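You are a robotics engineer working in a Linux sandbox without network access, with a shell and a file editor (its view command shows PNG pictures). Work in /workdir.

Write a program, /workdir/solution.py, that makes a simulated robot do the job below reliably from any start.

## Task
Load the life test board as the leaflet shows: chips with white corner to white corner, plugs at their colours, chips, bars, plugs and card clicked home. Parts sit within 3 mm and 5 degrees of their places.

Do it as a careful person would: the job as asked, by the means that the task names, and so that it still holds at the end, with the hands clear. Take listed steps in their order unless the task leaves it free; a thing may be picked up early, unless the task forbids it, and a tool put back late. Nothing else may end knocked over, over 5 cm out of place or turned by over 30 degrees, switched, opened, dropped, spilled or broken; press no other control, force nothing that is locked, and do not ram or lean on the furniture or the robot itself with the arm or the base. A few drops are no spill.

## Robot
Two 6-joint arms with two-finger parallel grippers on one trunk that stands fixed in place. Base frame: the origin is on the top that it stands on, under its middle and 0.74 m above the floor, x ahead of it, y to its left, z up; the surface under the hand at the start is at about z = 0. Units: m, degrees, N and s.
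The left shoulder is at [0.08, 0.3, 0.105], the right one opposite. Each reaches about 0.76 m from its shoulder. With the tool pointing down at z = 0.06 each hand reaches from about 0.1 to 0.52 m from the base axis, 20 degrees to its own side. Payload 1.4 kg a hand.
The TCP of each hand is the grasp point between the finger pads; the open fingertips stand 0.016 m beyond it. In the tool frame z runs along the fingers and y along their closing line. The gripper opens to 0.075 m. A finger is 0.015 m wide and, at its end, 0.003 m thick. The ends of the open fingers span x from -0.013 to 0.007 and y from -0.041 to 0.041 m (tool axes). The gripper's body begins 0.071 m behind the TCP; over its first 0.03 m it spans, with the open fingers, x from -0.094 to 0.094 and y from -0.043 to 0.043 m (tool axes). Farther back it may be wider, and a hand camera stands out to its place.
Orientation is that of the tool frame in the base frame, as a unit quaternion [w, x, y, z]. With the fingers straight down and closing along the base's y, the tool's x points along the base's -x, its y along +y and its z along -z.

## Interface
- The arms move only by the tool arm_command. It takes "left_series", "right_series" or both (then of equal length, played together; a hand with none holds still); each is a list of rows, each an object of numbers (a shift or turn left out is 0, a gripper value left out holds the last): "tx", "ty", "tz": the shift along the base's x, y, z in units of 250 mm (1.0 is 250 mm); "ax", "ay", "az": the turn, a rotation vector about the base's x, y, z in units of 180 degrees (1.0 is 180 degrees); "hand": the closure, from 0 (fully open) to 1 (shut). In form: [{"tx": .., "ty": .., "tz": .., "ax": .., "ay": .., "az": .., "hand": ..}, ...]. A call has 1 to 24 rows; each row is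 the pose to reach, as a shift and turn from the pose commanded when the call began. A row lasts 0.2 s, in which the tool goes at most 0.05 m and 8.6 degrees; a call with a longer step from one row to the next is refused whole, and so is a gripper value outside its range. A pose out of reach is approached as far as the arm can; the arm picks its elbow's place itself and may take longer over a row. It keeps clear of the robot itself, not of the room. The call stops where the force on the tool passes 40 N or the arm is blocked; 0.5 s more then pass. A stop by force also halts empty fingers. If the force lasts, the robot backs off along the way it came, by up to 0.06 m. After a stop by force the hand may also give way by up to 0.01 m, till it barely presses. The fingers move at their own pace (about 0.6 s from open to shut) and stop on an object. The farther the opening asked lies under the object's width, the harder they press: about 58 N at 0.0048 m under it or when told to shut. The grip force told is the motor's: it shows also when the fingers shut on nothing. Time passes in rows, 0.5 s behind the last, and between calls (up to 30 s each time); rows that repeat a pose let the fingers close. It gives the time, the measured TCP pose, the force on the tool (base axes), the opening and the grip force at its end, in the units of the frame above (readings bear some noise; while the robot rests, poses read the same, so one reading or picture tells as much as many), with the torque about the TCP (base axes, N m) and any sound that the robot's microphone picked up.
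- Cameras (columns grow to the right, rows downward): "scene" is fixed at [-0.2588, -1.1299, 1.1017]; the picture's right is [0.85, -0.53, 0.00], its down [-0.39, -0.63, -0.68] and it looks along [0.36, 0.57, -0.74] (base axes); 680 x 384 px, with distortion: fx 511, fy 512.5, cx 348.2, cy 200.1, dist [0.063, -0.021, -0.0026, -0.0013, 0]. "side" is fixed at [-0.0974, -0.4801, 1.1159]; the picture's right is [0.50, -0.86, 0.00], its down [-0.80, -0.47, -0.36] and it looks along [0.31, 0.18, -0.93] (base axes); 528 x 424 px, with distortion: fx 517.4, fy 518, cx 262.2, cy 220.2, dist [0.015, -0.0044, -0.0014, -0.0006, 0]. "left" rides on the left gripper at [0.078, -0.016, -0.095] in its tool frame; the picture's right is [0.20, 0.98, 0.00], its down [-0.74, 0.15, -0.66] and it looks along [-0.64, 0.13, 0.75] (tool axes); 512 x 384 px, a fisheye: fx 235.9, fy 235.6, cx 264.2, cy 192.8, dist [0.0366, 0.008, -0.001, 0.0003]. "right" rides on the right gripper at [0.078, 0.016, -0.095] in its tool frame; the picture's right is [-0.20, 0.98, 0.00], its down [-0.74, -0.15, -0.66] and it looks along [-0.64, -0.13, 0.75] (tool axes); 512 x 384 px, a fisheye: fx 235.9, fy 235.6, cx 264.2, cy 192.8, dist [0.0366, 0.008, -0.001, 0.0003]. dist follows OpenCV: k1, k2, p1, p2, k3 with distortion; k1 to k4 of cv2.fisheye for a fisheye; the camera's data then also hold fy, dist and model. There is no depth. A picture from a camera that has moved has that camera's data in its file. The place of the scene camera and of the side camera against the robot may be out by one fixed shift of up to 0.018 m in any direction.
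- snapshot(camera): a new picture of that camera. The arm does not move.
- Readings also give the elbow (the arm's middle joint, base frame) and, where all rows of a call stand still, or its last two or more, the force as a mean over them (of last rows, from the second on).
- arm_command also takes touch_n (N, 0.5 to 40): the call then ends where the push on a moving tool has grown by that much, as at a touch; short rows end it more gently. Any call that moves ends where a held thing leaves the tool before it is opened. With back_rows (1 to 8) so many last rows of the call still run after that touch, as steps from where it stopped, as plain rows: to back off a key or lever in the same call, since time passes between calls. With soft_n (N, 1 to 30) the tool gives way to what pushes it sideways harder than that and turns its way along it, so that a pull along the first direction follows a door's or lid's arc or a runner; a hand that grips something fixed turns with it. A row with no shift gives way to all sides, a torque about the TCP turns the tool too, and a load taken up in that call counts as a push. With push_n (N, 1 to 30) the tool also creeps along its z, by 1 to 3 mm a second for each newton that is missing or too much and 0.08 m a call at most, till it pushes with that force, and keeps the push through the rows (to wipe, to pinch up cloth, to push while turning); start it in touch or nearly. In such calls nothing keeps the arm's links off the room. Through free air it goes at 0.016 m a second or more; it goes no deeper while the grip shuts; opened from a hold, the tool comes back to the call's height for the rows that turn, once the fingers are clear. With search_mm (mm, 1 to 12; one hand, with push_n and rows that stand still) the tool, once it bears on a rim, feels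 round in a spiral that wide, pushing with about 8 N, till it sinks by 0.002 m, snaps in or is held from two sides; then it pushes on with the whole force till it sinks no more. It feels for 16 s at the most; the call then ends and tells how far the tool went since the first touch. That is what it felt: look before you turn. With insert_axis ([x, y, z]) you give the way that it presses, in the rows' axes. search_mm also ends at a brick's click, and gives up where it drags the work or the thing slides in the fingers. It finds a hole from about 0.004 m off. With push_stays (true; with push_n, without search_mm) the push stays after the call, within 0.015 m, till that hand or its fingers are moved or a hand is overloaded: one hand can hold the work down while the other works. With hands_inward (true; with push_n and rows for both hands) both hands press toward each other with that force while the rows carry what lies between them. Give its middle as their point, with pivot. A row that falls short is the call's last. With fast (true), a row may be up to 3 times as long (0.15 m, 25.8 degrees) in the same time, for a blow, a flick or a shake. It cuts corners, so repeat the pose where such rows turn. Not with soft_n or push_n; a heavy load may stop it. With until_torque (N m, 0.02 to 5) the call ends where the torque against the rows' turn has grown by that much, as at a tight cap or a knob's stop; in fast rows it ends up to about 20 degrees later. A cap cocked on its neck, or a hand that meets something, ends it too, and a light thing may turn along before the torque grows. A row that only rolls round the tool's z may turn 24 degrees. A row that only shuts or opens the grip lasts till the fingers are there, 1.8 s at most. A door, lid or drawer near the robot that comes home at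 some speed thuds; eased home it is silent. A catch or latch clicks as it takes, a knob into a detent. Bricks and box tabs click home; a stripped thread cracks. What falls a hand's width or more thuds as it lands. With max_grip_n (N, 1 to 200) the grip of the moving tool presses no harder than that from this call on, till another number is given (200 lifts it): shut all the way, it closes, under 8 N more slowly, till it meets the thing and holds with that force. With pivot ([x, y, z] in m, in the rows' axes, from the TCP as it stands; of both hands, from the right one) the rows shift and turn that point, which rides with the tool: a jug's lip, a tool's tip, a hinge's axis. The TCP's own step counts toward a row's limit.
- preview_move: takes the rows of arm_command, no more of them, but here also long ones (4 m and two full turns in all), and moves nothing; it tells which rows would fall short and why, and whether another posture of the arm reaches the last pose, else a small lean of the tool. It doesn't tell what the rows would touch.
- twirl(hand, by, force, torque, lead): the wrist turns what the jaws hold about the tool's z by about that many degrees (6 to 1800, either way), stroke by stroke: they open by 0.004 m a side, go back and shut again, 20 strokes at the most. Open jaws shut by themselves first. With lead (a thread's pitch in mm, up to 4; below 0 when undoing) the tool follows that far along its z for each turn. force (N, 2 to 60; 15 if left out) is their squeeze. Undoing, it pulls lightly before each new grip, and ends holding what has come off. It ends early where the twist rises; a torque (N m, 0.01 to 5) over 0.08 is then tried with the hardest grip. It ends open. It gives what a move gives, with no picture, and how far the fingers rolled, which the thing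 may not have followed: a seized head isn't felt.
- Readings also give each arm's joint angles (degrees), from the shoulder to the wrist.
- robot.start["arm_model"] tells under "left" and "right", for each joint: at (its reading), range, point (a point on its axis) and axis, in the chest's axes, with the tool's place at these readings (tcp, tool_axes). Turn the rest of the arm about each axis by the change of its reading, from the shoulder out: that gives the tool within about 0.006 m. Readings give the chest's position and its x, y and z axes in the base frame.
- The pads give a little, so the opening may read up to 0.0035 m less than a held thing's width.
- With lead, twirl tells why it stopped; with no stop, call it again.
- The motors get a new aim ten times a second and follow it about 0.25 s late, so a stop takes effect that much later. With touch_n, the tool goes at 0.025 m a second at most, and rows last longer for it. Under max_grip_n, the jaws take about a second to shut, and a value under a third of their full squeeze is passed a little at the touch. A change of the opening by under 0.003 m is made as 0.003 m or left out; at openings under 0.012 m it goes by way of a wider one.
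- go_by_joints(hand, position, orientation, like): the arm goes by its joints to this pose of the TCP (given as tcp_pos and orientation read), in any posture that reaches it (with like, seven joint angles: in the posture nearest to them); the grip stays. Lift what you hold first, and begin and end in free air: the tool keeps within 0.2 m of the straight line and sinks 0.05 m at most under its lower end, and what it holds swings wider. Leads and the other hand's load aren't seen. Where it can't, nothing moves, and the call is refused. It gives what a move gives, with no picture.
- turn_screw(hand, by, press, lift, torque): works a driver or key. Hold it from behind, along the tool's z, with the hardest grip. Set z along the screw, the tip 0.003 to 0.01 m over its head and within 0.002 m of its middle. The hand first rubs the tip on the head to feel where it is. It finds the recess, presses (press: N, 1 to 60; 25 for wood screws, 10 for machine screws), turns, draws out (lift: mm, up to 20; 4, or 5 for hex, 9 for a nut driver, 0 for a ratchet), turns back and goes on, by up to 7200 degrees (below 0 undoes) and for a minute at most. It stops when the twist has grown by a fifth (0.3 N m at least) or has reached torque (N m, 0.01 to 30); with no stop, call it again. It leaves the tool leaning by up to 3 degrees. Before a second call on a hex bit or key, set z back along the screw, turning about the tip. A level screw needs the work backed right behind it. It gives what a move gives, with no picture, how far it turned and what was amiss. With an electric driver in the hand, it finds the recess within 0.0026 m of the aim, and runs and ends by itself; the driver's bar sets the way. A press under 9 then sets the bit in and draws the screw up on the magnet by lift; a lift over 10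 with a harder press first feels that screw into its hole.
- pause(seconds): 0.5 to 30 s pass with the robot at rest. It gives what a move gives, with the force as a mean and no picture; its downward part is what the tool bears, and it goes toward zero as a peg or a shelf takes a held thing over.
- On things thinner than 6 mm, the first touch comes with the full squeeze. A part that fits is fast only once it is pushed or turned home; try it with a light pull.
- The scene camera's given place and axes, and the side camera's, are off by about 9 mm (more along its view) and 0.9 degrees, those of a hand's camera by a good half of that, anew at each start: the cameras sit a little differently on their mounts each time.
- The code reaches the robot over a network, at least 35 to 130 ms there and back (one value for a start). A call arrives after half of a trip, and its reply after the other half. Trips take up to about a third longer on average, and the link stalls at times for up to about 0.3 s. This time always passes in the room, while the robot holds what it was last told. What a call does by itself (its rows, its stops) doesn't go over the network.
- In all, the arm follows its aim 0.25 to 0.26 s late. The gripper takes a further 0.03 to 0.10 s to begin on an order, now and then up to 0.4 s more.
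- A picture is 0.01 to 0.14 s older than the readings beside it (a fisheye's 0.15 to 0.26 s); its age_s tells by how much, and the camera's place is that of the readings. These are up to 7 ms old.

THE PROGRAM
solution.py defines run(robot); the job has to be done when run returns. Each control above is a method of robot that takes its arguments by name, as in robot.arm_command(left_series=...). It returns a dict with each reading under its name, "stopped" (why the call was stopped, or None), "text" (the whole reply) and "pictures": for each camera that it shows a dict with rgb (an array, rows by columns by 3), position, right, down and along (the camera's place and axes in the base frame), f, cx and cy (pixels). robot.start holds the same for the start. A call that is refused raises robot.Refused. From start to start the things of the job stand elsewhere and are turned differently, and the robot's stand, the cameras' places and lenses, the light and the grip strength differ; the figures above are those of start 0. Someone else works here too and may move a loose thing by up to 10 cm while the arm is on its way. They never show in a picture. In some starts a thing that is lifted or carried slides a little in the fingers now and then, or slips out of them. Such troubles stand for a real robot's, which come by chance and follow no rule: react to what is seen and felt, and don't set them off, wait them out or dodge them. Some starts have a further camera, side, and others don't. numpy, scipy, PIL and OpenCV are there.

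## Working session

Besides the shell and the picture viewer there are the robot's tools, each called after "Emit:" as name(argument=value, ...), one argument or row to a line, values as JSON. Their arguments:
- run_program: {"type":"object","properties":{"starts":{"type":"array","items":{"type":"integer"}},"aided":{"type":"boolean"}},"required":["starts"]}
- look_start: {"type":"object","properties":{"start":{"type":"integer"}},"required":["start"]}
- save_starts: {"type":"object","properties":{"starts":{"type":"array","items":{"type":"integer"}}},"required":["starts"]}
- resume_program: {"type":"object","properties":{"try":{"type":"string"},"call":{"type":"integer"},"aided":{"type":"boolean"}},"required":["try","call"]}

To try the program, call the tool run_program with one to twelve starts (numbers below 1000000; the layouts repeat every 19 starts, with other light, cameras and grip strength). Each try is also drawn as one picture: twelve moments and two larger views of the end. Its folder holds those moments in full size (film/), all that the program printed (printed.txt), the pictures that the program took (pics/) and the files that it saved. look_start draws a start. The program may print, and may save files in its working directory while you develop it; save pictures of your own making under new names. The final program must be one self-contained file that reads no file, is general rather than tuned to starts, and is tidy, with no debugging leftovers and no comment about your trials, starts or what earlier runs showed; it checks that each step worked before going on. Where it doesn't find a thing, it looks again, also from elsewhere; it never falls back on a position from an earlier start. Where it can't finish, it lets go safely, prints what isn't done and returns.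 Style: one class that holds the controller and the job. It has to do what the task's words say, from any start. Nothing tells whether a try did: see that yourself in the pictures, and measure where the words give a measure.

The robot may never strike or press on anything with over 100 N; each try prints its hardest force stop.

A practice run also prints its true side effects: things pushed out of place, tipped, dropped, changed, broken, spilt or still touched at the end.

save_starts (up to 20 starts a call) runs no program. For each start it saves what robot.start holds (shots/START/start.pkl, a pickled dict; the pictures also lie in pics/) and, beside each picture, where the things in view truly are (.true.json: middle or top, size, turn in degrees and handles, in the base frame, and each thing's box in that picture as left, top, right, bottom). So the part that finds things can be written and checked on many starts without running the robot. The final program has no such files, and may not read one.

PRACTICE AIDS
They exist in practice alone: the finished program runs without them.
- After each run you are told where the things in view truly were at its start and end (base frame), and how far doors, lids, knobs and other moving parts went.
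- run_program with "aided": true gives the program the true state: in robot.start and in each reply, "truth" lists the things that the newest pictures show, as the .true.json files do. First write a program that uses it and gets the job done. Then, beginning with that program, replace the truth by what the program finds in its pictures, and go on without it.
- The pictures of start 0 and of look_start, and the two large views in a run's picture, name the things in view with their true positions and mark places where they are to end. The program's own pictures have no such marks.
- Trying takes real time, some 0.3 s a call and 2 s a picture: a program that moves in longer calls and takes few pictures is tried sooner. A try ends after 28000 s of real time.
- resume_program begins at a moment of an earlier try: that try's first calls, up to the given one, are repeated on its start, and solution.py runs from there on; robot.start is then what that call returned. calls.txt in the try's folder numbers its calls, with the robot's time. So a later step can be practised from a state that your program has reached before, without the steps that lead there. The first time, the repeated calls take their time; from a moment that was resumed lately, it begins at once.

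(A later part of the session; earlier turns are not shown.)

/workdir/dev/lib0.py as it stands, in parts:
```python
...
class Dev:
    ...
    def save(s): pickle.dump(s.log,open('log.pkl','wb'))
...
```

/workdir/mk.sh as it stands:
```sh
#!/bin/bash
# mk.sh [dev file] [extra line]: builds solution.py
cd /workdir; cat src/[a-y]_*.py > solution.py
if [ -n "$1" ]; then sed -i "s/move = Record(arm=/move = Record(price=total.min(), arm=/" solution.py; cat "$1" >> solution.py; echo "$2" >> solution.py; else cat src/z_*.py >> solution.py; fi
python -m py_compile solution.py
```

```bash
cd /workdir && for d in runs/047_* runs/048_*; do echo "$d printed:[$(cat $d/printed.txt | head -3)] $(cut -d' ' -f5- $d/calls.txt | grep . | sed 's/[0-9.]\+/N/g' | cut -c1-90 | sort | uniq -c | tr -s ' ' | tr '\n' '|')"; done; ls runs/047_start240/pics | head -8; ls runs/047_start240/pics | wc -l;  grep -n "click\|snap" runs/047_start240/calls.txt | cut -c1-160;  grep -n "click\|snap" runs/048_start232/calls.txt | cut -c1-160
```

```text
runs/047_start237 printed:[] 
runs/047_start238 printed:[] 
runs/047_start240 printed:[] 
runs/047_start242 printed:[] 
runs/047_start244 printed:[] 
runs/047_start245 printed:[] 
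runs/048_start228 printed:[] 
runs/048_start230 printed:[] 
runs/048_start231 printed:[] 
runs/048_start232 printed:[] 
runs/048_start235 printed:[] 
runs/048_start246 printed:[] 
000_left.json
000_left.png
000_right.json
000_right.png
000_scene.json
000_scene.png
000_side.json
000_side.png
376
8:8 11.9 s snapshot
11:11 14.7 s snapshot
14:14 18.9 s snapshot
17:17 21.6 s snapshot
20:20 24.4 s snapshot
23:23 27.3 s snapshot
26:26 30.0 s snapshot
29:29 32.8 s snapshot
32:32 35.6 s snapshot
35:35 38.4 s snapshot
38:38 41.1 s snapshot
42:42 45.1 s snapshot
45:45 47.9 s snapshot
48:48 52.0 s snapshot
51:51 54.8 s snapshot
54:54 57.2 s snapshot
57:57 60.0 s snapshot
60:60 62.8 s snapshot
63:63 65.6 s snapshot
66:66 68.4 s snapshot
69:69 71.2 s snapshot
72:72 73.9 s snapshot
73:73 83.8 s snapshot
74:74 83.9 s snapshot
79:79 99.4 s snapshot
83:83 102.8 s snapshot
92:92 111.0 s snapshot
96:96 114.5 s snapshot
103:103 121.3 s snapshot
106:106 125.2 s snapshot
110:110 128.9 s snapshot
118:118 135.5 s snapshot
121:121 137.7 s snapshot
126:126 142.1 s snapshot
132:132 150.2 s snapshot
145:145 168.1 s snapshot
149:149 171.5 s snapshot
156:156 178.1 s snapshot
159:159 182.1 s snapshot
163:163 186.1 s snapshot
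168:168 190.2 s snapshot
171:171 192.6 s snapshot
176:176 197.2 s snapshot
179:179 199.4 s snapshot
184:184 203.8 s snapshot
190:190 212.3 s snapshot
205:205 245.3 s snapshot
209:209 248.7 s snapshot
216:216 255.2 s snapshot
219:219 259.5 s snapshot
223:223 263.3 s snapshot
228:228 267.6 s snapshot
231:231 269.8 s snapshot
238:238 275.9 s snapshot
244:244 284.1 s snapshot
259:259 312.5 s snapshot
263:263 315.6 s snapshot
270:270 322.6 s snapshot
273:273 327.5 s snapshot
277:277 330.7 s snapshot
282:282 334.9 s snapshot
285:285 338.9 s snapshot
289:289 342.8 s snapshot
293:293 347.8 s snapshot
297:297 351.2 s snapshot
304:304 358.3 s snapshot
307:307 362.1 s snapshot
311:311 365.2 s snapshot
316:316 369.5 s snapshot
319:319 373.2 s snapshot
323:323 377.2 s snapshot
330:330 397.4 s snapshot
334:334 401.1 s snapshot
341:341 407.9 s snapshot
344:344 413.3 s snapshot
348:348 416.2 s snapshot
353:353 420.5 s snapshot
356:356 424.5 s snapshot
360:360 428.4 s snapshot
364:364 435.6 s snapshot
368:368 438.9 s snapshot
375:375 445.1 s snapshot
378:378 450.0 s snapshot
382:382 453.1 s snapshot
387:387 457.2 s snapshot
390:390 460.0 s snapshot
400:400 472.6 s snapshot
404:404 475.8 s snapshot
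411:411 482.0 s snapshot
414:414 486.1 s snapshot
418:418 489.2 s snapshot
423:423 493.7 s snapshot
426:426 496.4 s snapshot
435:435 509.9 s snapshot
439:439 513.3 s snapshot
446:446 519.3 s snapshot
449:449 523.8 s snapshot
453:453 526.9 s snapshot
458:458 531.3 s snapshot
461:461 533.8 s snapshot
470:470 554.9 s snapshot
474:474 558.1 s snapshot
481:481 564.1 s snapshot
484:484 575.9 s snapshot
493:493 594.2 s snapshot
497:497 597.6 s snapshot
504:504 603.5 s snapshot
512:512 628.2 s snapshot
515:515 630.9 s snapshot
518:518 633.7 s snapshot
521:521 636.5 s snapshot
524:524 639.2 s snapshot
527:527 642.0 s snapshot
530:530 644.7 s snapshot
534:534 648.2 s snapshot
537:537 651.0 s snapshot
540:540 655.2 s snapshot
543:543 657.9 s snapshot
546:546 662.3 s snapshot
549:549 665.1 s snapshot
552:552 667.9 s snapshot
555:555 670.8 s snapshot
558:558 673.5 s snapshot
561:561 676.3 s snapshot
564:564 679.0 s snapshot
565:565 683.2 s snapshot
566:566 683.3 s snapshot
571:571 711.9 s snapshot
575:575 715.1 s snapshot
582:582 721.1 s snapshot
585:585 738.0 s snapshot
594:594 756.6 s snapshot
598:598 766.1 s snapshot
605:605 772.3 s snapshot
608:608 784.4 s snapshot
618:618 797.3 s snapshot
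622:622 806.3 s snapshot
629:629 812.5 s snapshot
632:632 821.6 s snapshot
636:636 825.7 s snapshot
642:642 831.0 s snapshot
645:645 833.3 s snapshot
651:651 838.9 s snapshot
654:654 841.2 s snapshot
659:659 845.9 s snapshot
662:662 848.2 s snapshot
667:667 853.0 s snapshot
670:670 855.3 s snapshot
680:680 884.9 s snapshot
684:684 888.1 s snapshot
691:691 894.4 s snapshot
694:694 908.7 s snapshot
704:704 923.1 s snapshot
708:708 926.6 s snapshot
715:715 933.3 s snapshot
718:718 936.3 s snapshot
722:722 940.4 s snapshot
729:729 946.5 s snapshot
732:732 948.8 s snapshot
738:738 954.4 s snapshot
741:741 956.6 s snapshot
751:751 979.9 s snapshot
755:755 991.5 s snapshot
759:759 994.5 s snapshot
766:766 1001.2 s snapshot
769:769 1012.8 s snapshot
778:778 1021.9 s snapshot
782:782 1025.3 s snapshot
789:789 1031.5 s snapshot
792:792 1036.8 s snapshot
796:796 1040.8 s snapshot
801:801 1045.2 s snapshot
804:804 1047.6 s snapshot
809:809 1052.2 s snapshot
812:812 1054.5 s snapshot
822:822 1071.1 s snapshot
826:826 1074.3 s snapshot
833:833 1081.0 s snapshot
836:836 1083.6 s snapshot
840:840 1087.4 s snapshot
847:847 1093.8 s snapshot
850:850 1096.1 s snapshot
856:856 1101.7 s snapshot
859:859 1104.0 s snapshot
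8:8 13.1 s snapshot
11:11 16.2 s snapshot
14:14 20.7 s snapshot
17:17 23.8 s snapshot
20:20 27.1 s snapshot
23:23 30.2 s snapshot
26:26 33.3 s snapshot
29:29 36.4 s snapshot
32:32 39.5 s snapshot
35:35 42.6 s snapshot
38:38 45.6 s snapshot
42:42 50.6 s snapshot
45:45 53.7 s snapshot
48:48 58.2 s snapshot
51:51 61.3 s snapshot
54:54 65.2 s snapshot
57:57 68.3 s snapshot
60:60 71.4 s snapshot
63:63 74.6 s snapshot
66:66 77.8 s snapshot
69:69 80.8 s snapshot
72:72 84.0 s snapshot
73:73 94.1 s snapshot
74:74 94.4 s snapshot
79:79 114.1 s snapshot
83:83 117.9 s snapshot
90:90 124.8 s snapshot
93:93 128.7 s snapshot
97:97 133.1 s snapshot
102:102 138.0 s snapshot
105:105 140.8 s snapshot
111:111 146.6 s snapshot
114:114 149.2 s snapshot
119:119 154.1 s snapshot
122:122 156.6 s snapshot
128:128 162.4 s snapshot
134:134 170.8 s snapshot
146:146 187.3 s snapshot
150:150 191.2 s snapshot
157:157 198.5 s snapshot
160:160 203.5 s snapshot
164:164 207.9 s snapshot
170:170 213.6 s snapshot
173:173 216.2 s snapshot
178:178 220.9 s snapshot
181:181 223.5 s snapshot
189:189 230.8 s snapshot
195:195 239.9 s snapshot
208:208 257.5 s snapshot
212:212 261.3 s snapshot
219:219 267.9 s snapshot
222:222 273.1 s snapshot
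226:226 277.5 s snapshot
231:231 282.2 s snapshot
234:234 284.8 s snapshot
241:241 291.6 s snapshot
247:247 300.3 s snapshot
259:259 319.6 s snapshot
263:263 323.4 s snapshot
270:270 330.9 s snapshot
273:273 335.9 s snapshot
277:277 339.4 s snapshot
282:282 344.1 s snapshot
285:285 348.4 s snapshot
289:289 352.7 s snapshot
293:293 357.7 s snapshot
297:297 361.3 s snapshot
304:304 368.9 s snapshot
307:307 373.4 s snapshot
311:311 376.7 s snapshot
316:316 381.5 s snapshot
319:319 385.8 s snapshot
323:323 390.2 s snapshot
327:327 397.5 s snapshot
331:331 401.3 s snapshot
338:338 409.2 s snapshot
341:341 415.0 s snapshot
345:345 418.7 s snapshot
350:350 423.7 s snapshot
353:353 427.9 s snapshot
357:357 432.3 s snapshot
361:361 437.4 s snapshot
365:365 441.0 s snapshot
372:372 448.2 s snapshot
375:375 453.3 s snapshot
379:379 456.7 s snapshot
384:384 461.4 s snapshot
387:387 464.2 s snapshot
396:396 477.7 s snapshot
400:400 481.4 s snapshot
407:407 488.5 s snapshot
410:410 492.6 s snapshot
414:414 495.9 s snapshot
420:420 501.6 s snapshot
423:423 504.5 s snapshot
432:432 521.2 s snapshot
436:436 524.7 s snapshot
443:443 531.4 s snapshot
446:446 536.8 s snapshot
450:450 540.2 s snapshot
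455:455 545.3 s snapshot
458:458 548.3 s snapshot
468:468 563.2 s snapshot
472:472 567.1 s snapshot
479:479 574.3 s snapshot
482:482 577.7 s snapshot
486:486 582.0 s snapshot
491:491 587.2 s snapshot
494:494 589.8 s snapshot
499:499 595.1 s snapshot
502:502 597.8 s snapshot
513:513 625.4 s snapshot
517:517 628.9 s snapshot
524:524 636.2 s snapshot
527:527 650.2 s snapshot
538:538 664.4 s snapshot
542:542 668.2 s snapshot
549:549 675.1 s snapshot
552:552 678.7 s snapshot
556:556 683.2 s snapshot
561:561 688.3 s snapshot
564:564 690.9 s snapshot
569:569 696.0 s snapshot
572:572 698.5 s snapshot
582:582 722.8 s snapshot
586:586 726.7 s snapshot
593:593 733.7 s snapshot
596:596 749.0 s snapshot
606:606 771.9 s snapshot
610:610 775.5 s snapshot
617:617 782.9 s snapshot
621:621 801.5 s snapshot
632:632 816.4 s snapshot
636:636 820.1 s snapshot
643:643 827.2 s snapshot
646:646 831.6 s snapshot
650:650 836.3 s snapshot
658:658 844.1 s snapshot
661:661 846.8 s snapshot
666:666 852.0 s snapshot
669:669 854.6 s snapshot
680:680 875.0 s snapshot
684:684 878.8 s snapshot
691:691 886.2 s snapshot
694:694 893.0 s snapshot
698:698 897.2 s snapshot
704:704 903.1 s snapshot
707:707 905.7 s snapshot
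712:712 910.9 s snapshot
715:715 913.7 s snapshot
```

```bash
cd /workdir && for d in runs/047_* runs/048_*; do echo "$d scene pics: $(ls $d/pics | grep scene.png | tr '\n' ' ')"; done; ls runs/047_start240/pics | grep png | sed -n 55,68p | tr '\n' ' '; echo; ls runs/048_start232/pics | grep png | sed -n 55,68p | tr '\n' ' '
```

```text
runs/047_start237 scene pics: 000_scene.png 086_scene.png 
runs/047_start238 scene pics: 000_scene.png 086_scene.png 
runs/047_start240 scene pics: 000_scene.png 086_scene.png 614_scene.png 
runs/047_start242 scene pics: 000_scene.png 086_scene.png 
runs/047_start244 scene pics: 000_scene.png 086_scene.png 
runs/047_start245 scene pics: 000_scene.png 086_scene.png 
runs/048_start228 scene pics: 000_scene.png 086_scene.png 
runs/048_start230 scene pics: 000_scene.png 086_scene.png 
runs/048_start231 scene pics: 000_scene.png 086_scene.png 
runs/048_start232 scene pics: 000_scene.png 086_scene.png 
runs/048_start235 scene pics: 000_scene.png 086_scene.png 
runs/048_start246 scene pics: 000_scene.png 086_scene.png 
255_right.png 260_right.png 263_right.png 271_right.png 277_right.png 294_left.png 298_left.png 306_left.png 309_left.png 313_left.png 318_left.png 322_left.png 326_left.png 330_left.png 
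249_right.png 253_right.png 257_right.png 262_right.png 265_right.png 273_right.png 279_right.png 293_right.png 297_right.png 304_right.png 307_right.png 312_right.png 317_right.png 320_right.png 
```

```bash
cd /workdir && python -c "
from PIL import Image
import glob
fs=['runs/047_start240/pics/277_right.png','runs/047_start240/pics/313_left.png','runs/048_start232/pics/279_right.png','runs/048_start232/pics/312_right.png']
W=Image.new('RGB',(1536,1152))
for i,f in enumerate(fs): W.paste(Image.open(f).resize((768,576),Image.LANCZOS),((i%2)*768,(i//2)*576))
W.save('tmp/chk.png')
fs=sorted(glob.glob('runs/047_start240/pics/5[0-5]*.png'))[:8]+sorted(glob.glob('runs/047_start240/pics/6[2-3]*.png'))[:4]
print(fs)
W=Image.new('RGB',(1536,864))
for i,f in enumerate(fs): W.paste(Image.open(f).resize((384,288),Image.LANCZOS),((i%4)*384,(i//4)*288))
W.save('tmp/chk2.png')
"
```

```text
['runs/047_start240/pics/503_right.png', 'runs/047_start240/pics/506_right.png', 'runs/047_start240/pics/516_right.png', 'runs/047_start240/pics/520_right.png', 'runs/047_start240/pics/527_right.png', 'runs/047_start240/pics/531_right.png', 'runs/047_start240/pics/540_right.png', 'runs/047_start240/pics/544_right.png', 'runs/047_start240/pics/620_right.png', 'runs/047_start240/pics/624_right.png', 'runs/047_start240/pics/632_right.png', 'runs/047_start240/pics/635_right.png']
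```

View /workdir/tmp/chk.png

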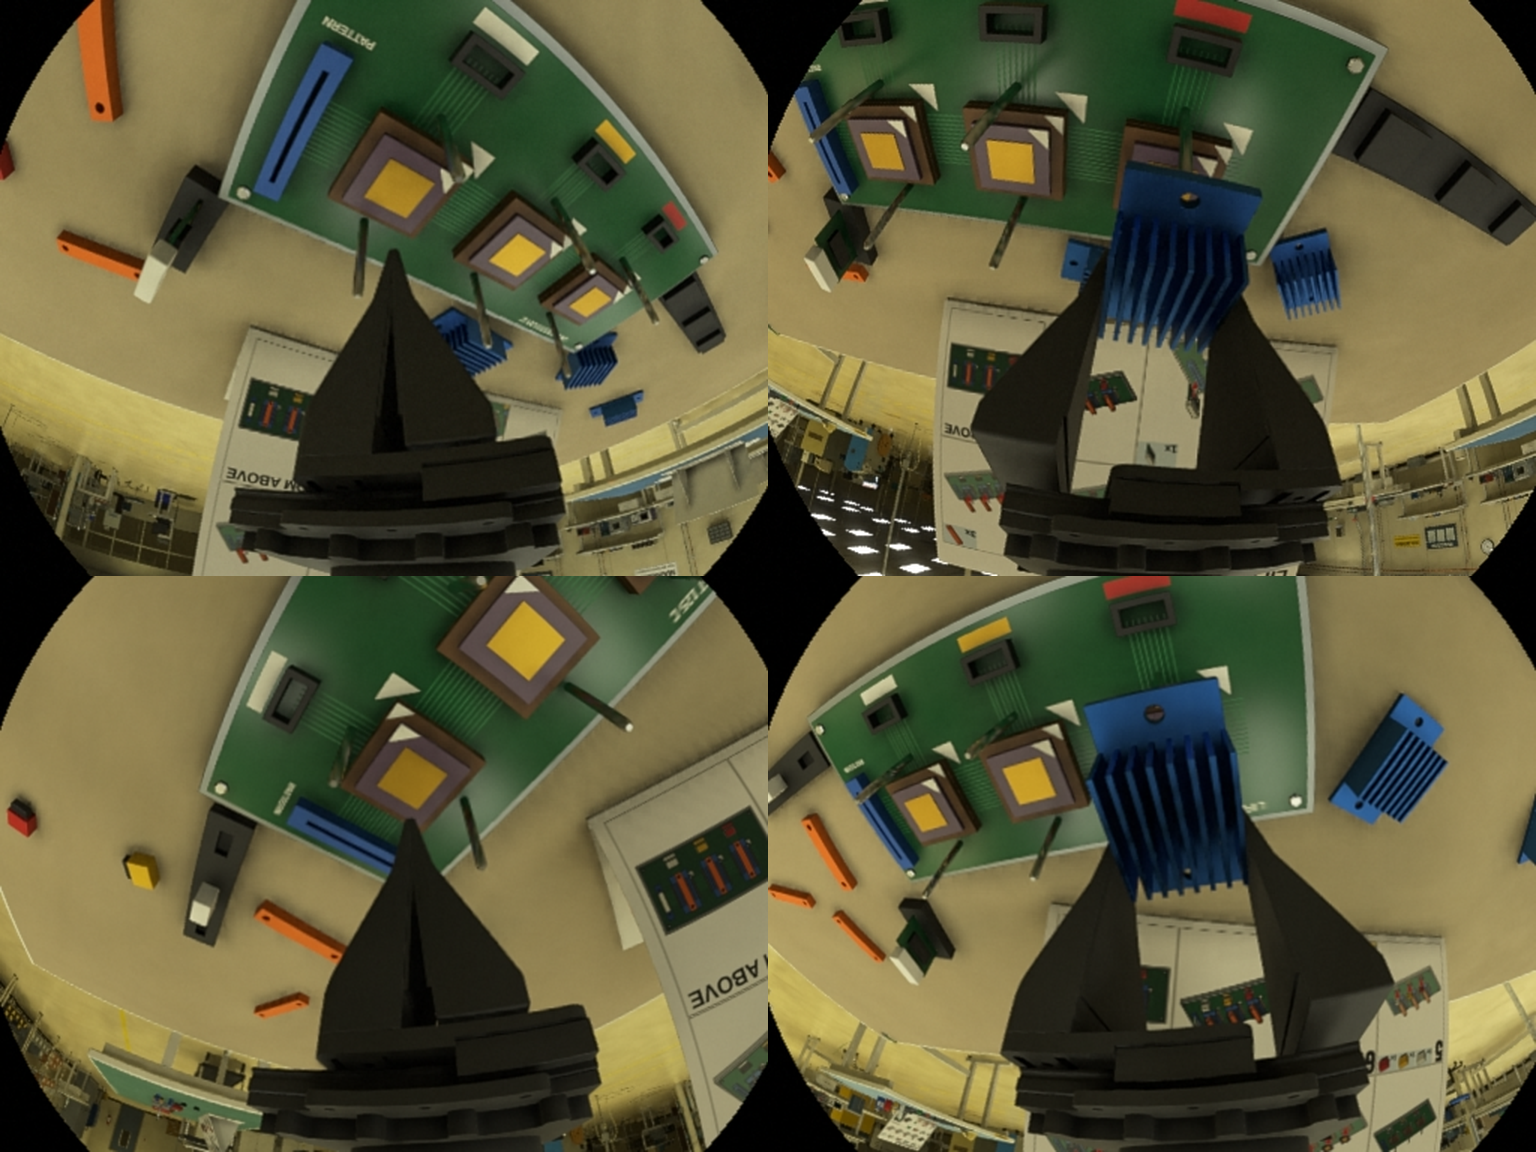

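View /workdir/tmp/chk2.png

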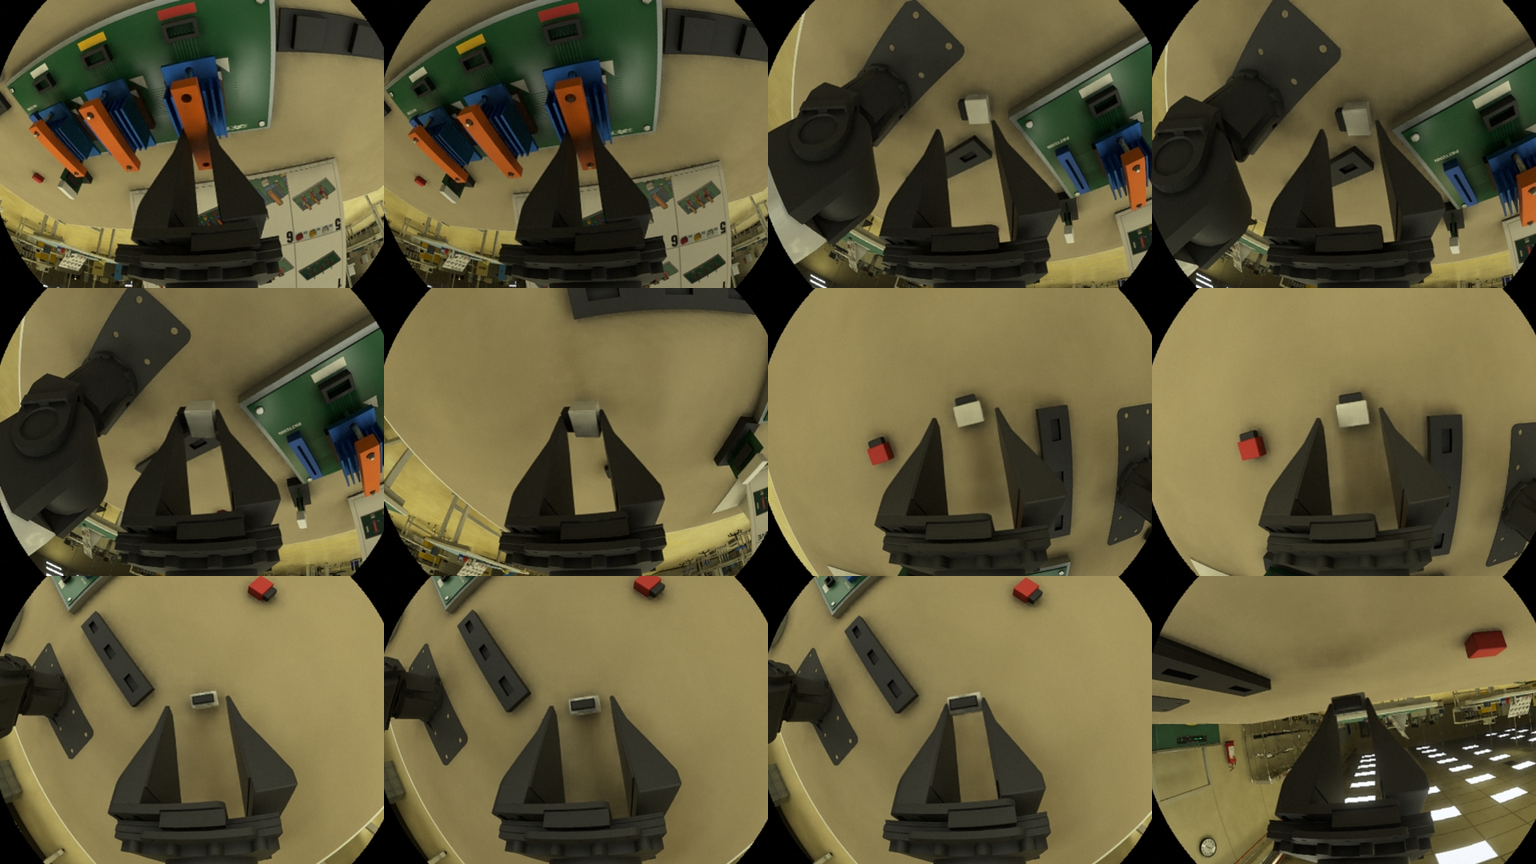

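```bash
cd /workdir; cat dev/drop.py; ls runs | sed 's/_start.*//' | uniq -c | tr '\n' ' '; echo; grep -l "pattern card" runs/0[34]*/trace.txt | xargs grep -il "drop" | head -20; cat res2.py | head -60
```

```text
SKIP=['x'];DROPS={'chip':1,'heat sink':2,'clamp bar':1,'white plug':1,'yellow plug':1,'red plug':1,'pattern card':1};DONE=set();RNG=[]
_travel=BoardLoader.travel
def travel(J,arm,goal):
    p=arm.held
    if not RNG: RNG.append(np.random.default_rng(int(abs(J.robot.start['left_tcp_pos'][0]*1e4+J.robot.start['left_tcp_pos'][2]*1e7))))
    if not p or DROPS[p.kind.name]<=0 or (p.kind.name,J.missing(p.kind)) in DONE: return _travel(J,arm,goal)
    DROPS[p.kind.name]-=1;DONE.add((p.kind.name,J.missing(p.kind)))
    def send(a,path,*r,**k):
        del J.send
        P=np.vstack([np.linspace(u,v,int(np.abs(u-v).max()/2)+2) for u,v in zip([a.aim,*path],path)]);i=int(len(P)*RNG[0].uniform(0,.8))
        J.send(a,list(P[:i+1][::-4][::-1]));J.set_fingers(a,p.width+4);say(f'#{J.robot.n} DROP',p.kind.name,where(J.tool(a)@inverse(p.grip)));J.set_fingers(a,0)
        raise Trouble('dropped')
    J.send=send
    try: _travel(J,arm,goal)
    finally: J.__dict__.pop('send',None)
_ds=dump_state
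def dump_state(J):
    s=J.__dict__.pop('send',None);b=_ds(J)
    if s: J.send=s
    return b
BoardLoader.travel=travel
      1 002       1 003       1 004       3 005       1 006       1 007       2 008      10 009       4 010       1 011       1 012       1 013       2 014       1 015       4 016       3 017       3 018       6 019       1 020       1 021       1 022       1 023       1 024      12 025       6 026       1 027       1 028       1 029       6 030       6 031       6 034       1 035       6 036       6 037       6 038       6 039       1 040       1 041       1 042       1 043       6 044       6 045       6 046       6 047       6 048 
runs/038_start171/trace.txt
runs/038_start173/trace.txt
runs/038_start177/trace.txt
runs/038_start181/trace.txt
runs/038_start186/trace.txt
runs/038_start189/trace.txt
runs/039_start190/trace.txt
runs/039_start195/trace.txt
runs/039_start196/trace.txt
runs/039_start197/trace.txt
runs/039_start200/trace.txt
runs/039_start204/trace.txt
"""res2.py RUN:n:kind ...: builds a solution that goes on from whichever saved state fits, for one kind"""
import sys,pickle,base64,subprocess
S=[]
for a in sys.argv[1:]:
    run,n,ki=a.split(':');n=int(n);f=open(f'runs/{run}/states.pkl','rb');best=None
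    try:
        while 1:
            k,b=pickle.load(f)
            if k<=n and (not best or k>best[0]): best=(k,b)
    except EOFError: pass
    t=float(next(l for l in open(f'runs/{run}/calls.txt') if l.split()[0]==str(best[0])).split()[1])
    S.append((t,best[0],int(ki),base64.b64encode(best[1])));print(run,'call',best[0],t)
subprocess.run(['./mk.sh','dev/trace.py'])
open('solution.py','a').write(f'''
def run(robot):
    import base64
    t,n,ki,b=min({S!r},key=lambda s:abs(s[0]-robot.start['t']))
    u=pickle.Unpickler(io.BytesIO(zlib.decompress(base64.b64decode(b))));u.persistent_load=lambda i:KINDS[i]
    J=BoardLoader.__new__(BoardLoader);J.__dict__.update(u.load());J.robot=Rec(robot);J.robot.n=n
    for _ in range(n): pickle.dump(('none',{{}},{{}}),J.robot.f)
    try: J.load(KINDS[ki]);J.withdraw()
    except Exception: say('CRASH',traceback.format_exc()[-700:].replace('\\n','|'));print('CRASH')
    say('END cpu',round(time.process_time()),'missing',[J.missing(k) for k in KINDS])
''')
```

```bash
cd /workdir && grep -n "DROP pattern card" runs/0*/trace.txt | cut -c1-200; echo; for f in $(grep -l "DROP pattern card" runs/0*/trace.txt); do echo == $f; sed -n '/DROP pattern card/,$p' $f | grep -v "glide\|labels\| parts " | cut -c1-170 | head -12; done
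```

```text
runs/038_start171/trace.txt:1768:#2543 DROP pattern card (278,-510,75,y92)
runs/038_start173/trace.txt:632:#2204 DROP pattern card (282,-523,71,y87)
runs/038_start177/trace.txt:682:#1240 DROP pattern card (299,-259,48,y132)
runs/038_start181/trace.txt:728:#2431 DROP pattern card (315,-371,54,y98)
runs/038_start186/trace.txt:669:#1571 DROP pattern card (282,-11,46,y90)
runs/038_start189/trace.txt:741:#2093 DROP pattern card (278,-501,74,y95)
runs/039_start190/trace.txt:744:#1614 DROP pattern card (313,-560,55,y94)
runs/039_start195/trace.txt:841:#1510 DROP pattern card (482,428,43,y62)
runs/039_start196/trace.txt:814:#1585 DROP pattern card (239,-252,69,y8,LEAN)
runs/039_start197/trace.txt:792:#1756 DROP pattern card (306,-505,73,y83)
runs/039_start200/trace.txt:941:#1648 DROP pattern card (296,-358,65,y95)
runs/039_start204/trace.txt:877:#2720 DROP pattern card (252,28,68,y75)

== runs/038_start171/trace.txt
#2543 DROP pattern card (278,-510,75,y92)
#2544 TROUBLE Trouble('dropped') < load step insert enter go_to travel travel send
#2615 t3501 survey board (241,-349,0,y-90) leaflet (558,-465,0,y-81) chi(257,-429,23,y-90)0.81 chi(257,-269,23,y-90)0.78 hea(257,-349,32,y90)0.90 cla(257,-349,58,y90)0.95
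#2615 t3501 plan pattern card (295,-550,-3,y92,LEAN) price 84.0 right skew0 open62 w44 tilt 5>31 to (96,154,3,y-30,SIDE) spot
#2620 t3544 refind moved 4.5 (295,-547,0,y92,LEAN) dz0.0 0.74
#2624 t3547 refind moved 0.7 (294,-547,-0,y92,LEAN) dz0.0 0.72
#2631 t3554 fit_held [0.2 0.3 -3. 0.8 0.7 0.] w43.0 m0.67
#2631 t3554 plan pattern card (294,-547,-0,y92,LEAN) price 84.1 right held w44 tilt 5>31 to (96,154,3,y-30,SIDE) spot
#2635 t3564 fit_held [-0.3 0. 0.1 0.4 -0.6 -0.5] w43.0 m0.77
#2641 t3571 plan pattern card (96,154,3,y-30,SIDE) price 72.1 right skew0 open62 w44 tilt 31>31 to (144,-56,3,y-150,SIDE) spot
#2645 t3578 refind moved 3.9 (96,153,7,y-30,SIDE) dz3.4 0.71
#2649 t3581 refind moved 1.5 (95,153,7,y-29,SIDE) dz3.5 0.75
== runs/038_start173/trace.txt
#2204 DROP pattern card (282,-523,71,y87)
#2205 TROUBLE Trouble('dropped') < load step insert enter go_to travel travel send
#2276 t3288 survey board (239,-347,0,y-90) leaflet (547,-431,0,y-84) chi(254,-427,23,y-90)0.74 chi(255,-347,23,y-90)0.72 hea(254,-427,32,y-90)0.86 chi(255,-267,23,y-90)0.
#2276 t3288 plan pattern card (289,-587,3,y6,SIDE) price 99.1 right skew30 open69 w44 tilt 31>31 to (166,154,3,y-30,SIDE) spot
#2281 t3332 refind moved 20.3 (283,-574,14,y5,SIDE) dz10.6 0.66
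#2284 t3335 refind moved 14.9 (281,-581,12,y9,LEAN) dz8.8 0.70
#2288 t3338 refind moved 3.2 (283,-579,13,y8,LEAN) dz10.1 0.74
#2293 TROUBLE Trouble("the fingers didn't close on the part") < load step pick
#2294 t3345 plan pattern card (283,-579,3,y8,SIDE) price 95.1 right skew30 open69 w44 tilt 31>31 to (131,189,3,y-30,SIDE) spot
#2297 t3348 refind moved 29.2 (260,-575,13,y3,LEAN) dz9.2 0.75
#2300 t3350 refind moved 14.4 (259,-574,16,y-1,SIDE) dz12.4 0.82
#2304 t3354 refind moved 3.7 (261,-571,17,y-1,SIDE) dz13.3 0.81
== runs/038_start177/trace.txt
#1240 DROP pattern card (299,-259,48,y132)
#1241 TROUBLE Trouble('dropped') < load step insert enter go_to travel travel send
#1312 t1833 survey board (240,-50,0,y-90) leaflet (553,40,0,y-88) chi(256,30,23,y-90)0.76 chi(256,-50,23,y-90)0.79 cla(256,-130,58,y90)0.98 cla(256,-50,58,y90)0.98 chi(25
#1312 t1833 plan pattern card (-85,-143,4,y-0) price 3.4 right skew0 open62 w44 tilt 0>0 to (256,-184,18,y-90) seat
#1318 TROUBLE Trouble("the part isn't where it was") < load step pick refind
#1390 t1998 survey board (240,-50,0,y-90) leaflet (553,36,0,y-89) chi(256,30,23,y-90)0.76 chi(256,-50,23,y-90)0.79 cla(256,-130,58,y90)0.98 cla(256,-50,58,y90)0.98 chi(25
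#1390 t1998 plan pattern card (235,787,26,y-30,LEAN) price 72.7 left skew15 open60 w44 tilt 53>31 to (239,339,3,y-120,SIDE) spot
#1395 TROUBLE Trouble("the part isn't where it was") < load step pick refind
#1468 t2123 survey board (240,-50,0,y-90) leaflet (552,41,0,y-88) chi(256,30,23,y-90)0.76 chi(256,-50,23,y-90)0.79 cla(256,-130,58,y90)0.98 cla(256,-50,58,y90)0.98 chi(25
#1468 t2123 plan pattern card (-85,-143,4,y-0) price 6.9 right skew0 open62 w44 tilt 7>7 to (256,-184,18,y90) seat
#1474 TROUBLE Trouble("the part isn't where it was") < load step pick refind
#1546 t2288 survey board (240,-50,0,y-90) leaflet (553,37,0,y-88) chi(256,30,23,y-90)0.76 chi(256,-50,23,y-90)0.79 cla(256,-130,58,y90)0.98 cla(256,-50,58,y90)0.98 chi(25
== runs/038_start181/trace.txt
#2431 DROP pattern card (315,-371,54,y98)
#2432 TROUBLE Trouble('dropped') < load step insert enter go_to travel travel send
#2503 t3168 survey board (240,-200,0,y-90) leaflet (556,-224,0,y-95) chi(256,-280,23,y-90)0.75 chi(256,-200,23,y-90)0.77 hea(256,-200,32,y-90)0.90 chi(256,-120,23,y-90)0.
#2503 t3168 plan pattern card (401,-368,-0,y-120,LEAN) price inf left
#2503 t3168 plan_shove pattern card ('right', 16, array([10., 54.]))
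#2508 t3213 refind moved 9.1 (397,-365,7,y-119,LEAN) dz0.0 0.68
#2515 t3222 plan pattern card (394,-320,3,y-99,SIDE) price inf left
#2515 t3222 plan_shove pattern card ('right', 11, array([28., -48.]))
#2518 t3228 refind moved 1.7 (393,-321,4,y-99,SIDE) dz0.3 0.76
#2525 t3238 plan pattern card (390,-342,3,y-83,SIDE) price inf left
#2525 t3238 plan_shove pattern card ('right', 7, array([10., 54.]))
#2528 t3245 refind moved 1.9 (391,-341,3,y-84,SIDE) dz0.1 0.77
== runs/038_start186/trace.txt
#1571 DROP pattern card (282,-11,46,y90)
#1572 TROUBLE Trouble('dropped') < load step insert enter go_to travel travel send
#1643 t2113 survey board (190,200,0,y-90) leaflet (498,78,0,y-77) chi(206,120,23,y-90)0.81 chi(206,200,23,y-90)0.73 hea(206,120,32,y90)0.94 hea(206,280,32,y-90)0.92 hea(2
#1643 t2113 plan pattern card (303,-17,11,y71,LEAN) price inf left
#1643 t2113 plan_shove pattern card None
#1715 t2228 survey board (190,200,0,y-90) leaflet (497,81,0,y-78) chi(206,120,23,y-90)0.81 chi(206,200,23,y-90)0.73 hea(206,120,32,y90)0.94 hea(206,280,32,y-90)0.92 hea(2
#1715 t2228 plan pattern card (303,-17,11,y71,LEAN) price inf left
#1715 t2228 plan_shove pattern card None
#1787 t2326 survey board (191,200,0,y-90) leaflet (497,81,0,y-79) chi(207,120,23,y-90)0.81 chi(207,200,23,y-90)0.73 hea(207,120,32,y90)0.94 hea(207,280,32,y-90)0.92 hea(2
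#1787 t2326 plan pattern card (303,-17,11,y71,LEAN) price inf left
#1787 t2326 plan_shove pattern card None
#1859 t2422 survey board (191,200,0,y-90) leaflet (498,78,0,y-77) chi(207,120,23,y-90)0.81 chi(207,200,23,y-90)0.73 hea(207,120,32,y90)0.94 hea(207,280,32,y-90)0.92 hea(2
== runs/038_start189/trace.txt
#2093 DROP pattern card (278,-501,74,y95)
#2094 TROUBLE Trouble('dropped') < load step insert enter go_to travel travel send
#2165 t2867 survey board (239,-349,0,y-90) leaflet (548,-379,0,y-93) chi(255,-429,23,y-90)0.81 chi(255,-269,23,y-90)0.81 hea(255,-429,32,y90)0.94 cla(255,-349,58,y90)0.92
#2165 t2867 plan pattern card (296,-523,9,y-84,LEAN) price 9.2 right skew0 open62 w44 tilt 29>28 to (255,-483,18,y90) seat
#2170 t2911 refind moved 7.7 (291,-526,13,y-87,LEAN) dz0.0 0.53
#2174 TROUBLE Trouble("the part isn't where it was") < load step pick refind
#2246 t2993 survey board (239,-349,0,y-90) leaflet (548,-379,0,y-93) chi(255,-429,23,y-90)0.81 chi(255,-269,23,y-90)0.81 hea(255,-429,32,y90)0.94 cla(255,-349,58,y90)0.92
#2246 t2993 plan pattern card (297,-524,7,y-84,LEAN) price 11.0 right skew0 open62 w44 tilt 30>28 to (255,-483,18,y90) seat
#2251 t3037 refind moved 5.5 (296,-521,11,y-81,LEAN) dz0.0 0.58
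#2255 t3040 refind moved 11.8 (291,-529,12,y-86,LEAN) dz0.0 0.47
#2255 TROUBLE Trouble('the part has moved') < load step pick
#2256 t3042 plan pattern card (291,-529,12,y-86,LEAN) price 18.9 right skew0 open62 w44 tilt 36>28 to (255,-483,18,y90) seat
== runs/039_start190/trace.txt
#1614 DROP pattern card (313,-560,55,y94)
#1615 TROUBLE Trouble('dropped') < load step insert enter go_to travel travel send
#1688 t2630 survey board (241,-350,0,y-90) leaflet (558,-465,0,y-81) chi(257,-430,23,y-90)0.77 chi(256,-270,23,y-90)0.82 chi(257,-350,23,y-90)0.81 hea(257,-350,32,y90)0.9
#1688 t2630 plan pattern card (327,-655,3,y87,SIDE) price 31.0 right skew0 open62 w44 tilt 31>31 to (281,59,3,y-60,SIDE) spot
#1693 t2656 refind moved 6.1 (326,-654,3,y89,LEAN) dz-0.4 0.69
#1693 TROUBLE Trouble('the part needs another grip') < load step pick
#1694 t2658 plan pattern card (326,-654,3,y89,SIDE) price inf left
#1694 t2658 plan_shove pattern card ('right', 7, array([42., -35.]))
#1698 t2664 refind moved 4.7 (326,-656,4,y90,SIDE) dz0.7 0.75
#1705 t2673 plan pattern card (377,-673,3,y117,SIDE) price 36.8 right skew0 open62 w44 tilt 31>31 to (281,59,3,y-60,SIDE) spot
#1709 t2678 refind moved 4.2 (378,-673,3,y117,LEAN) dz-0.8 0.71
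#1713 t2681 refind moved 2.1 (377,-671,3,y117,LEAN) dz-0.6 0.74
== runs/039_start195/trace.txt
#1510 DROP pattern card (482,428,43,y62)
#1511 TROUBLE Trouble('dropped') < load step insert enter go_to travel travel send
#1573 t2460 survey board (360,277,0,y45) leaflet (218,581,0,y24) chi(292,231,23,y45)0.83 chi(349,288,23,y45)0.78 chi(405,344,23,y45)0.74 hea(405,344,32,y45)0.93 hea(349,2
#1573 t2460 plan pattern card (503,471,13,y154,LEAN) price inf left
#1573 t2460 plan_shove pattern card ('left', 11, array([10., 54.]))
#1578 t2488 refind moved 1.6 (501,471,13,y154,LEAN) dz0.0 0.67
#1585 t2497 plan pattern card (512,491,3,y-29,SIDE) price inf left
#1585 t2497 plan_shove pattern card ('left', 29, array([-10., 54.]))
#1588 t2501 refind moved 2.8 (510,491,5,y-30,SIDE) dz1.2 0.69
#1595 t2510 plan pattern card (510,512,3,y-18,SIDE) price inf left
#1595 t2510 plan_shove pattern card ('left', 21, array([28., 48.]))
#1598 t2516 refind moved 8.4 (515,515,-0,y-17,SIDE) dz-3.4 0.77
== runs/039_start196/trace.txt
#1585 DROP pattern card (239,-252,69,y8,LEAN)
#1586 TROUBLE Trouble('dropped') < load step insert enter go_to travel travel send
#1645 t2541 survey board (240,-50,0,y-90) leaflet (552,32,0,y-87) chi(256,30,23,y-90)0.84 chi(256,-130,23,y-90)0.90 chi(256,-50,23,y-90)0.91 hea(256,30,32,y-90)0.79 hea(2
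#1645 t2541 plan pattern card (263,-224,17,y-3,LEAN) price inf left
#1645 t2541 plan_shove pattern card ('right', 16, array([-52., -19.]))
#1650 t2584 refind moved 5.2 (262,-224,13,y-1,LEAN) dz0.0 0.62
END cpu 814 MB 396 missing [0, 1, 0, 1, 0, 0, 1]
== runs/039_start197/trace.txt
#1756 DROP pattern card (306,-505,73,y83)
#1757 TROUBLE Trouble('dropped') < load step insert enter go_to travel travel send
#1829 t2728 survey board (239,-349,0,y-90) leaflet (554,-451,0,y-82) chi(255,-429,23,y-90)0.91 chi(255,-269,23,y-90)0.84 chi(255,-349,23,y-90)0.83 hea(255,-429,32,y-90)0.
#1829 t2728 plan pattern card (443,-609,3,y104,SIDE) price inf left
#1829 t2728 plan_shove pattern card ('right', 29, array([10., -54.]))
#1834 t2749 refind moved 2.5 (445,-609,3,y104,SIDE) dz-0.5 0.72
#1841 t2759 plan pattern card (452,-651,3,y99,SIDE) price inf left
#1841 t2759 plan_shove pattern card ('right', 28, array([-27., 48.]))
#1844 t2765 refind moved 4.7 (447,-651,4,y98,SIDE) dz0.8 0.77
#1851 t2774 plan pattern card (445,-636,3,y97,SIDE) price inf left
#1851 t2774 plan_shove pattern card ('right', 25, array([-10., -54.]))
#1854 t2778 refind moved 2.7 (446,-637,1,y96,SIDE) dz-2.2 0.82
== runs/039_start200/trace.txt
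#1648 DROP pattern card (296,-358,65,y95)
#1649 TROUBLE Trouble('dropped') < load step insert enter go_to travel travel send
#1720 t2719 survey board (240,-201,0,y-90) leaflet (556,-226,0,y-95) chi(256,-281,23,y-90)0.69 chi(256,-201,23,y-90)0.91 chi(256,-121,23,y-90)0.72 hea(256,-201,32,y90)0.9
#1720 t2719 plan pattern card (451,-391,3,y161,SIDE) price 33.8 right skew0 open62 w44 tilt 31>31 to (288,-490,3,y180,SIDE) spot
#1725 t2740 refind moved 7.1 (446,-388,2,y163,LEAN) dz-1.7 0.64
#1729 t2743 refind moved 0.8 (445,-389,2,y163,LEAN) dz-1.2 0.62
#1736 t2751 fit_held [-4. 0.5 -2.4 0.7 5. 0.] w42.8 m0.87
#1736 t2751 plan pattern card (445,-389,3,y163,SIDE) price 20.2 right held w44 tilt 26>26 to (288,-490,3,y180,SIDE) spot
#1739 t2757 fit_held [-3.8 0.6 -2.8 0.7 4.9 0.1] w42.8 m0.82
#1746 t2766 plan pattern card (288,-490,3,y180,SIDE) price 17.0 right skew0 open62 w44 tilt 52>35 to (256,-335,18,y90) seat
#1749 t2768 refind moved 1.3 (289,-489,4,y-180,SIDE) dz0.5 0.59
#1753 TROUBLE Trouble("the part isn't where it was") < load step pick refind
== runs/039_start204/trace.txt
#2720 DROP pattern card (252,28,68,y75)
#2721 TROUBLE Trouble('dropped') < load step insert enter go_to travel travel send
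#2792 t4005 survey board (190,200,0,y-90) leaflet (502,106,0,y-82) chi(206,120,23,y-90)0.87 chi(206,200,23,y-90)0.80 hea(206,200,32,y-90)0.88 hea(206,120,32,y-90)0.93 cla
#2792 t4005 plan pattern card (227,10,3,y-44,SIDE) price inf left
#2792 t4005 plan_shove pattern card ('left', 7, array([-28., -48.]))
#2798 TROUBLE Trouble("the part isn't where it was") < load step shove refind
#2799 t4048 plan pattern card (225,13,18,y-47,LEAN) price 32.0 right skew0 open54 w44 tilt 42>31 to (211,-46,3,y-60,SIDE) spot
#2806 t4068 refind moved 10.0 (228,13,10,y-41,LEAN) dz0.0 0.70
#2810 t4071 refind moved 3.9 (231,13,10,y-45,LEAN) dz0.0 0.70
#2817 t4078 fit_held [-1. 0.7 -1.4 1.7 1.5 -0.8] w42.8 m0.76
#2817 t4078 plan pattern card (231,13,10,y-45,LEAN) price 26.4 right held w44 tilt 36>30 to (225,-77,3,y-90,SIDE) spot
#2820 t4081 fit_held [-1.3 0.6 -0.2 2. 1.7 -0.9] w42.8 m0.70
```

```bash
cd /workdir && grep -H "held thing left" runs/0[2-4]*/trace.txt | awk -F: '{print $1}' | uniq -c | tr '\n' ' '; echo; python - <<'E'
import glob,re
from collections import Counter
C=Counter();n=0
for f in sorted(glob.glob('runs/0[2-4]*/trace.txt')):
    t=open(f).read()
    if 'DROP' in t or 'END' not in t: continue
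    n+=1;last=None
    for l in t.splitlines():
        m=re.search(r' plan (chip|heat sink|clamp bar|\w+ plug|pattern card)',l)
        if m: last=m[1]
        if 'held thing left' in l: C[last]+=1;print(f[5:-10],last,l.split()[0],end='; ')
print();print(n,C)
E
```

```text
      2 runs/025_start91/trace.txt       1 runs/026_start88/trace.txt       2 runs/026_start91/trace.txt       1 runs/031_start117/trace.txt       1 runs/034_start144/trace.txt       1 runs/036_start158/trace.txt       1 runs/036_start164/trace.txt       2 runs/037_start166/trace.txt       1 runs/038_start189/trace.txt       1 runs/039_start190/trace.txt       1 runs/039_start197/trace.txt       1 runs/044_start209/trace.txt       1 runs/044_start211/trace.txt       1 runs/045_start214/trace.txt       1 runs/045_start215/trace.txt       1 runs/046_start243/trace.txt 
025_start91 heat sink #293; 025_start91 heat sink #470; 026_start88 yellow plug #997; 026_start91 chip #295; 026_start91 white plug #857; 031_start117 yellow plug #536; 034_start144 red plug #759; 036_start158 heat sink #286; 036_start164 white plug #548; 037_start166 heat sink #315; 037_start166 red plug #752; 044_start209 heat sink #287; 044_start211 red plug #685; 045_start214 heat sink #323; 045_start215 heat sink #335; 046_start243 heat sink #287; 
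63 Counter({'heat sink': 8, 'red plug': 3, 'yellow plug': 2, 'white plug': 2, 'chip': 1})
```

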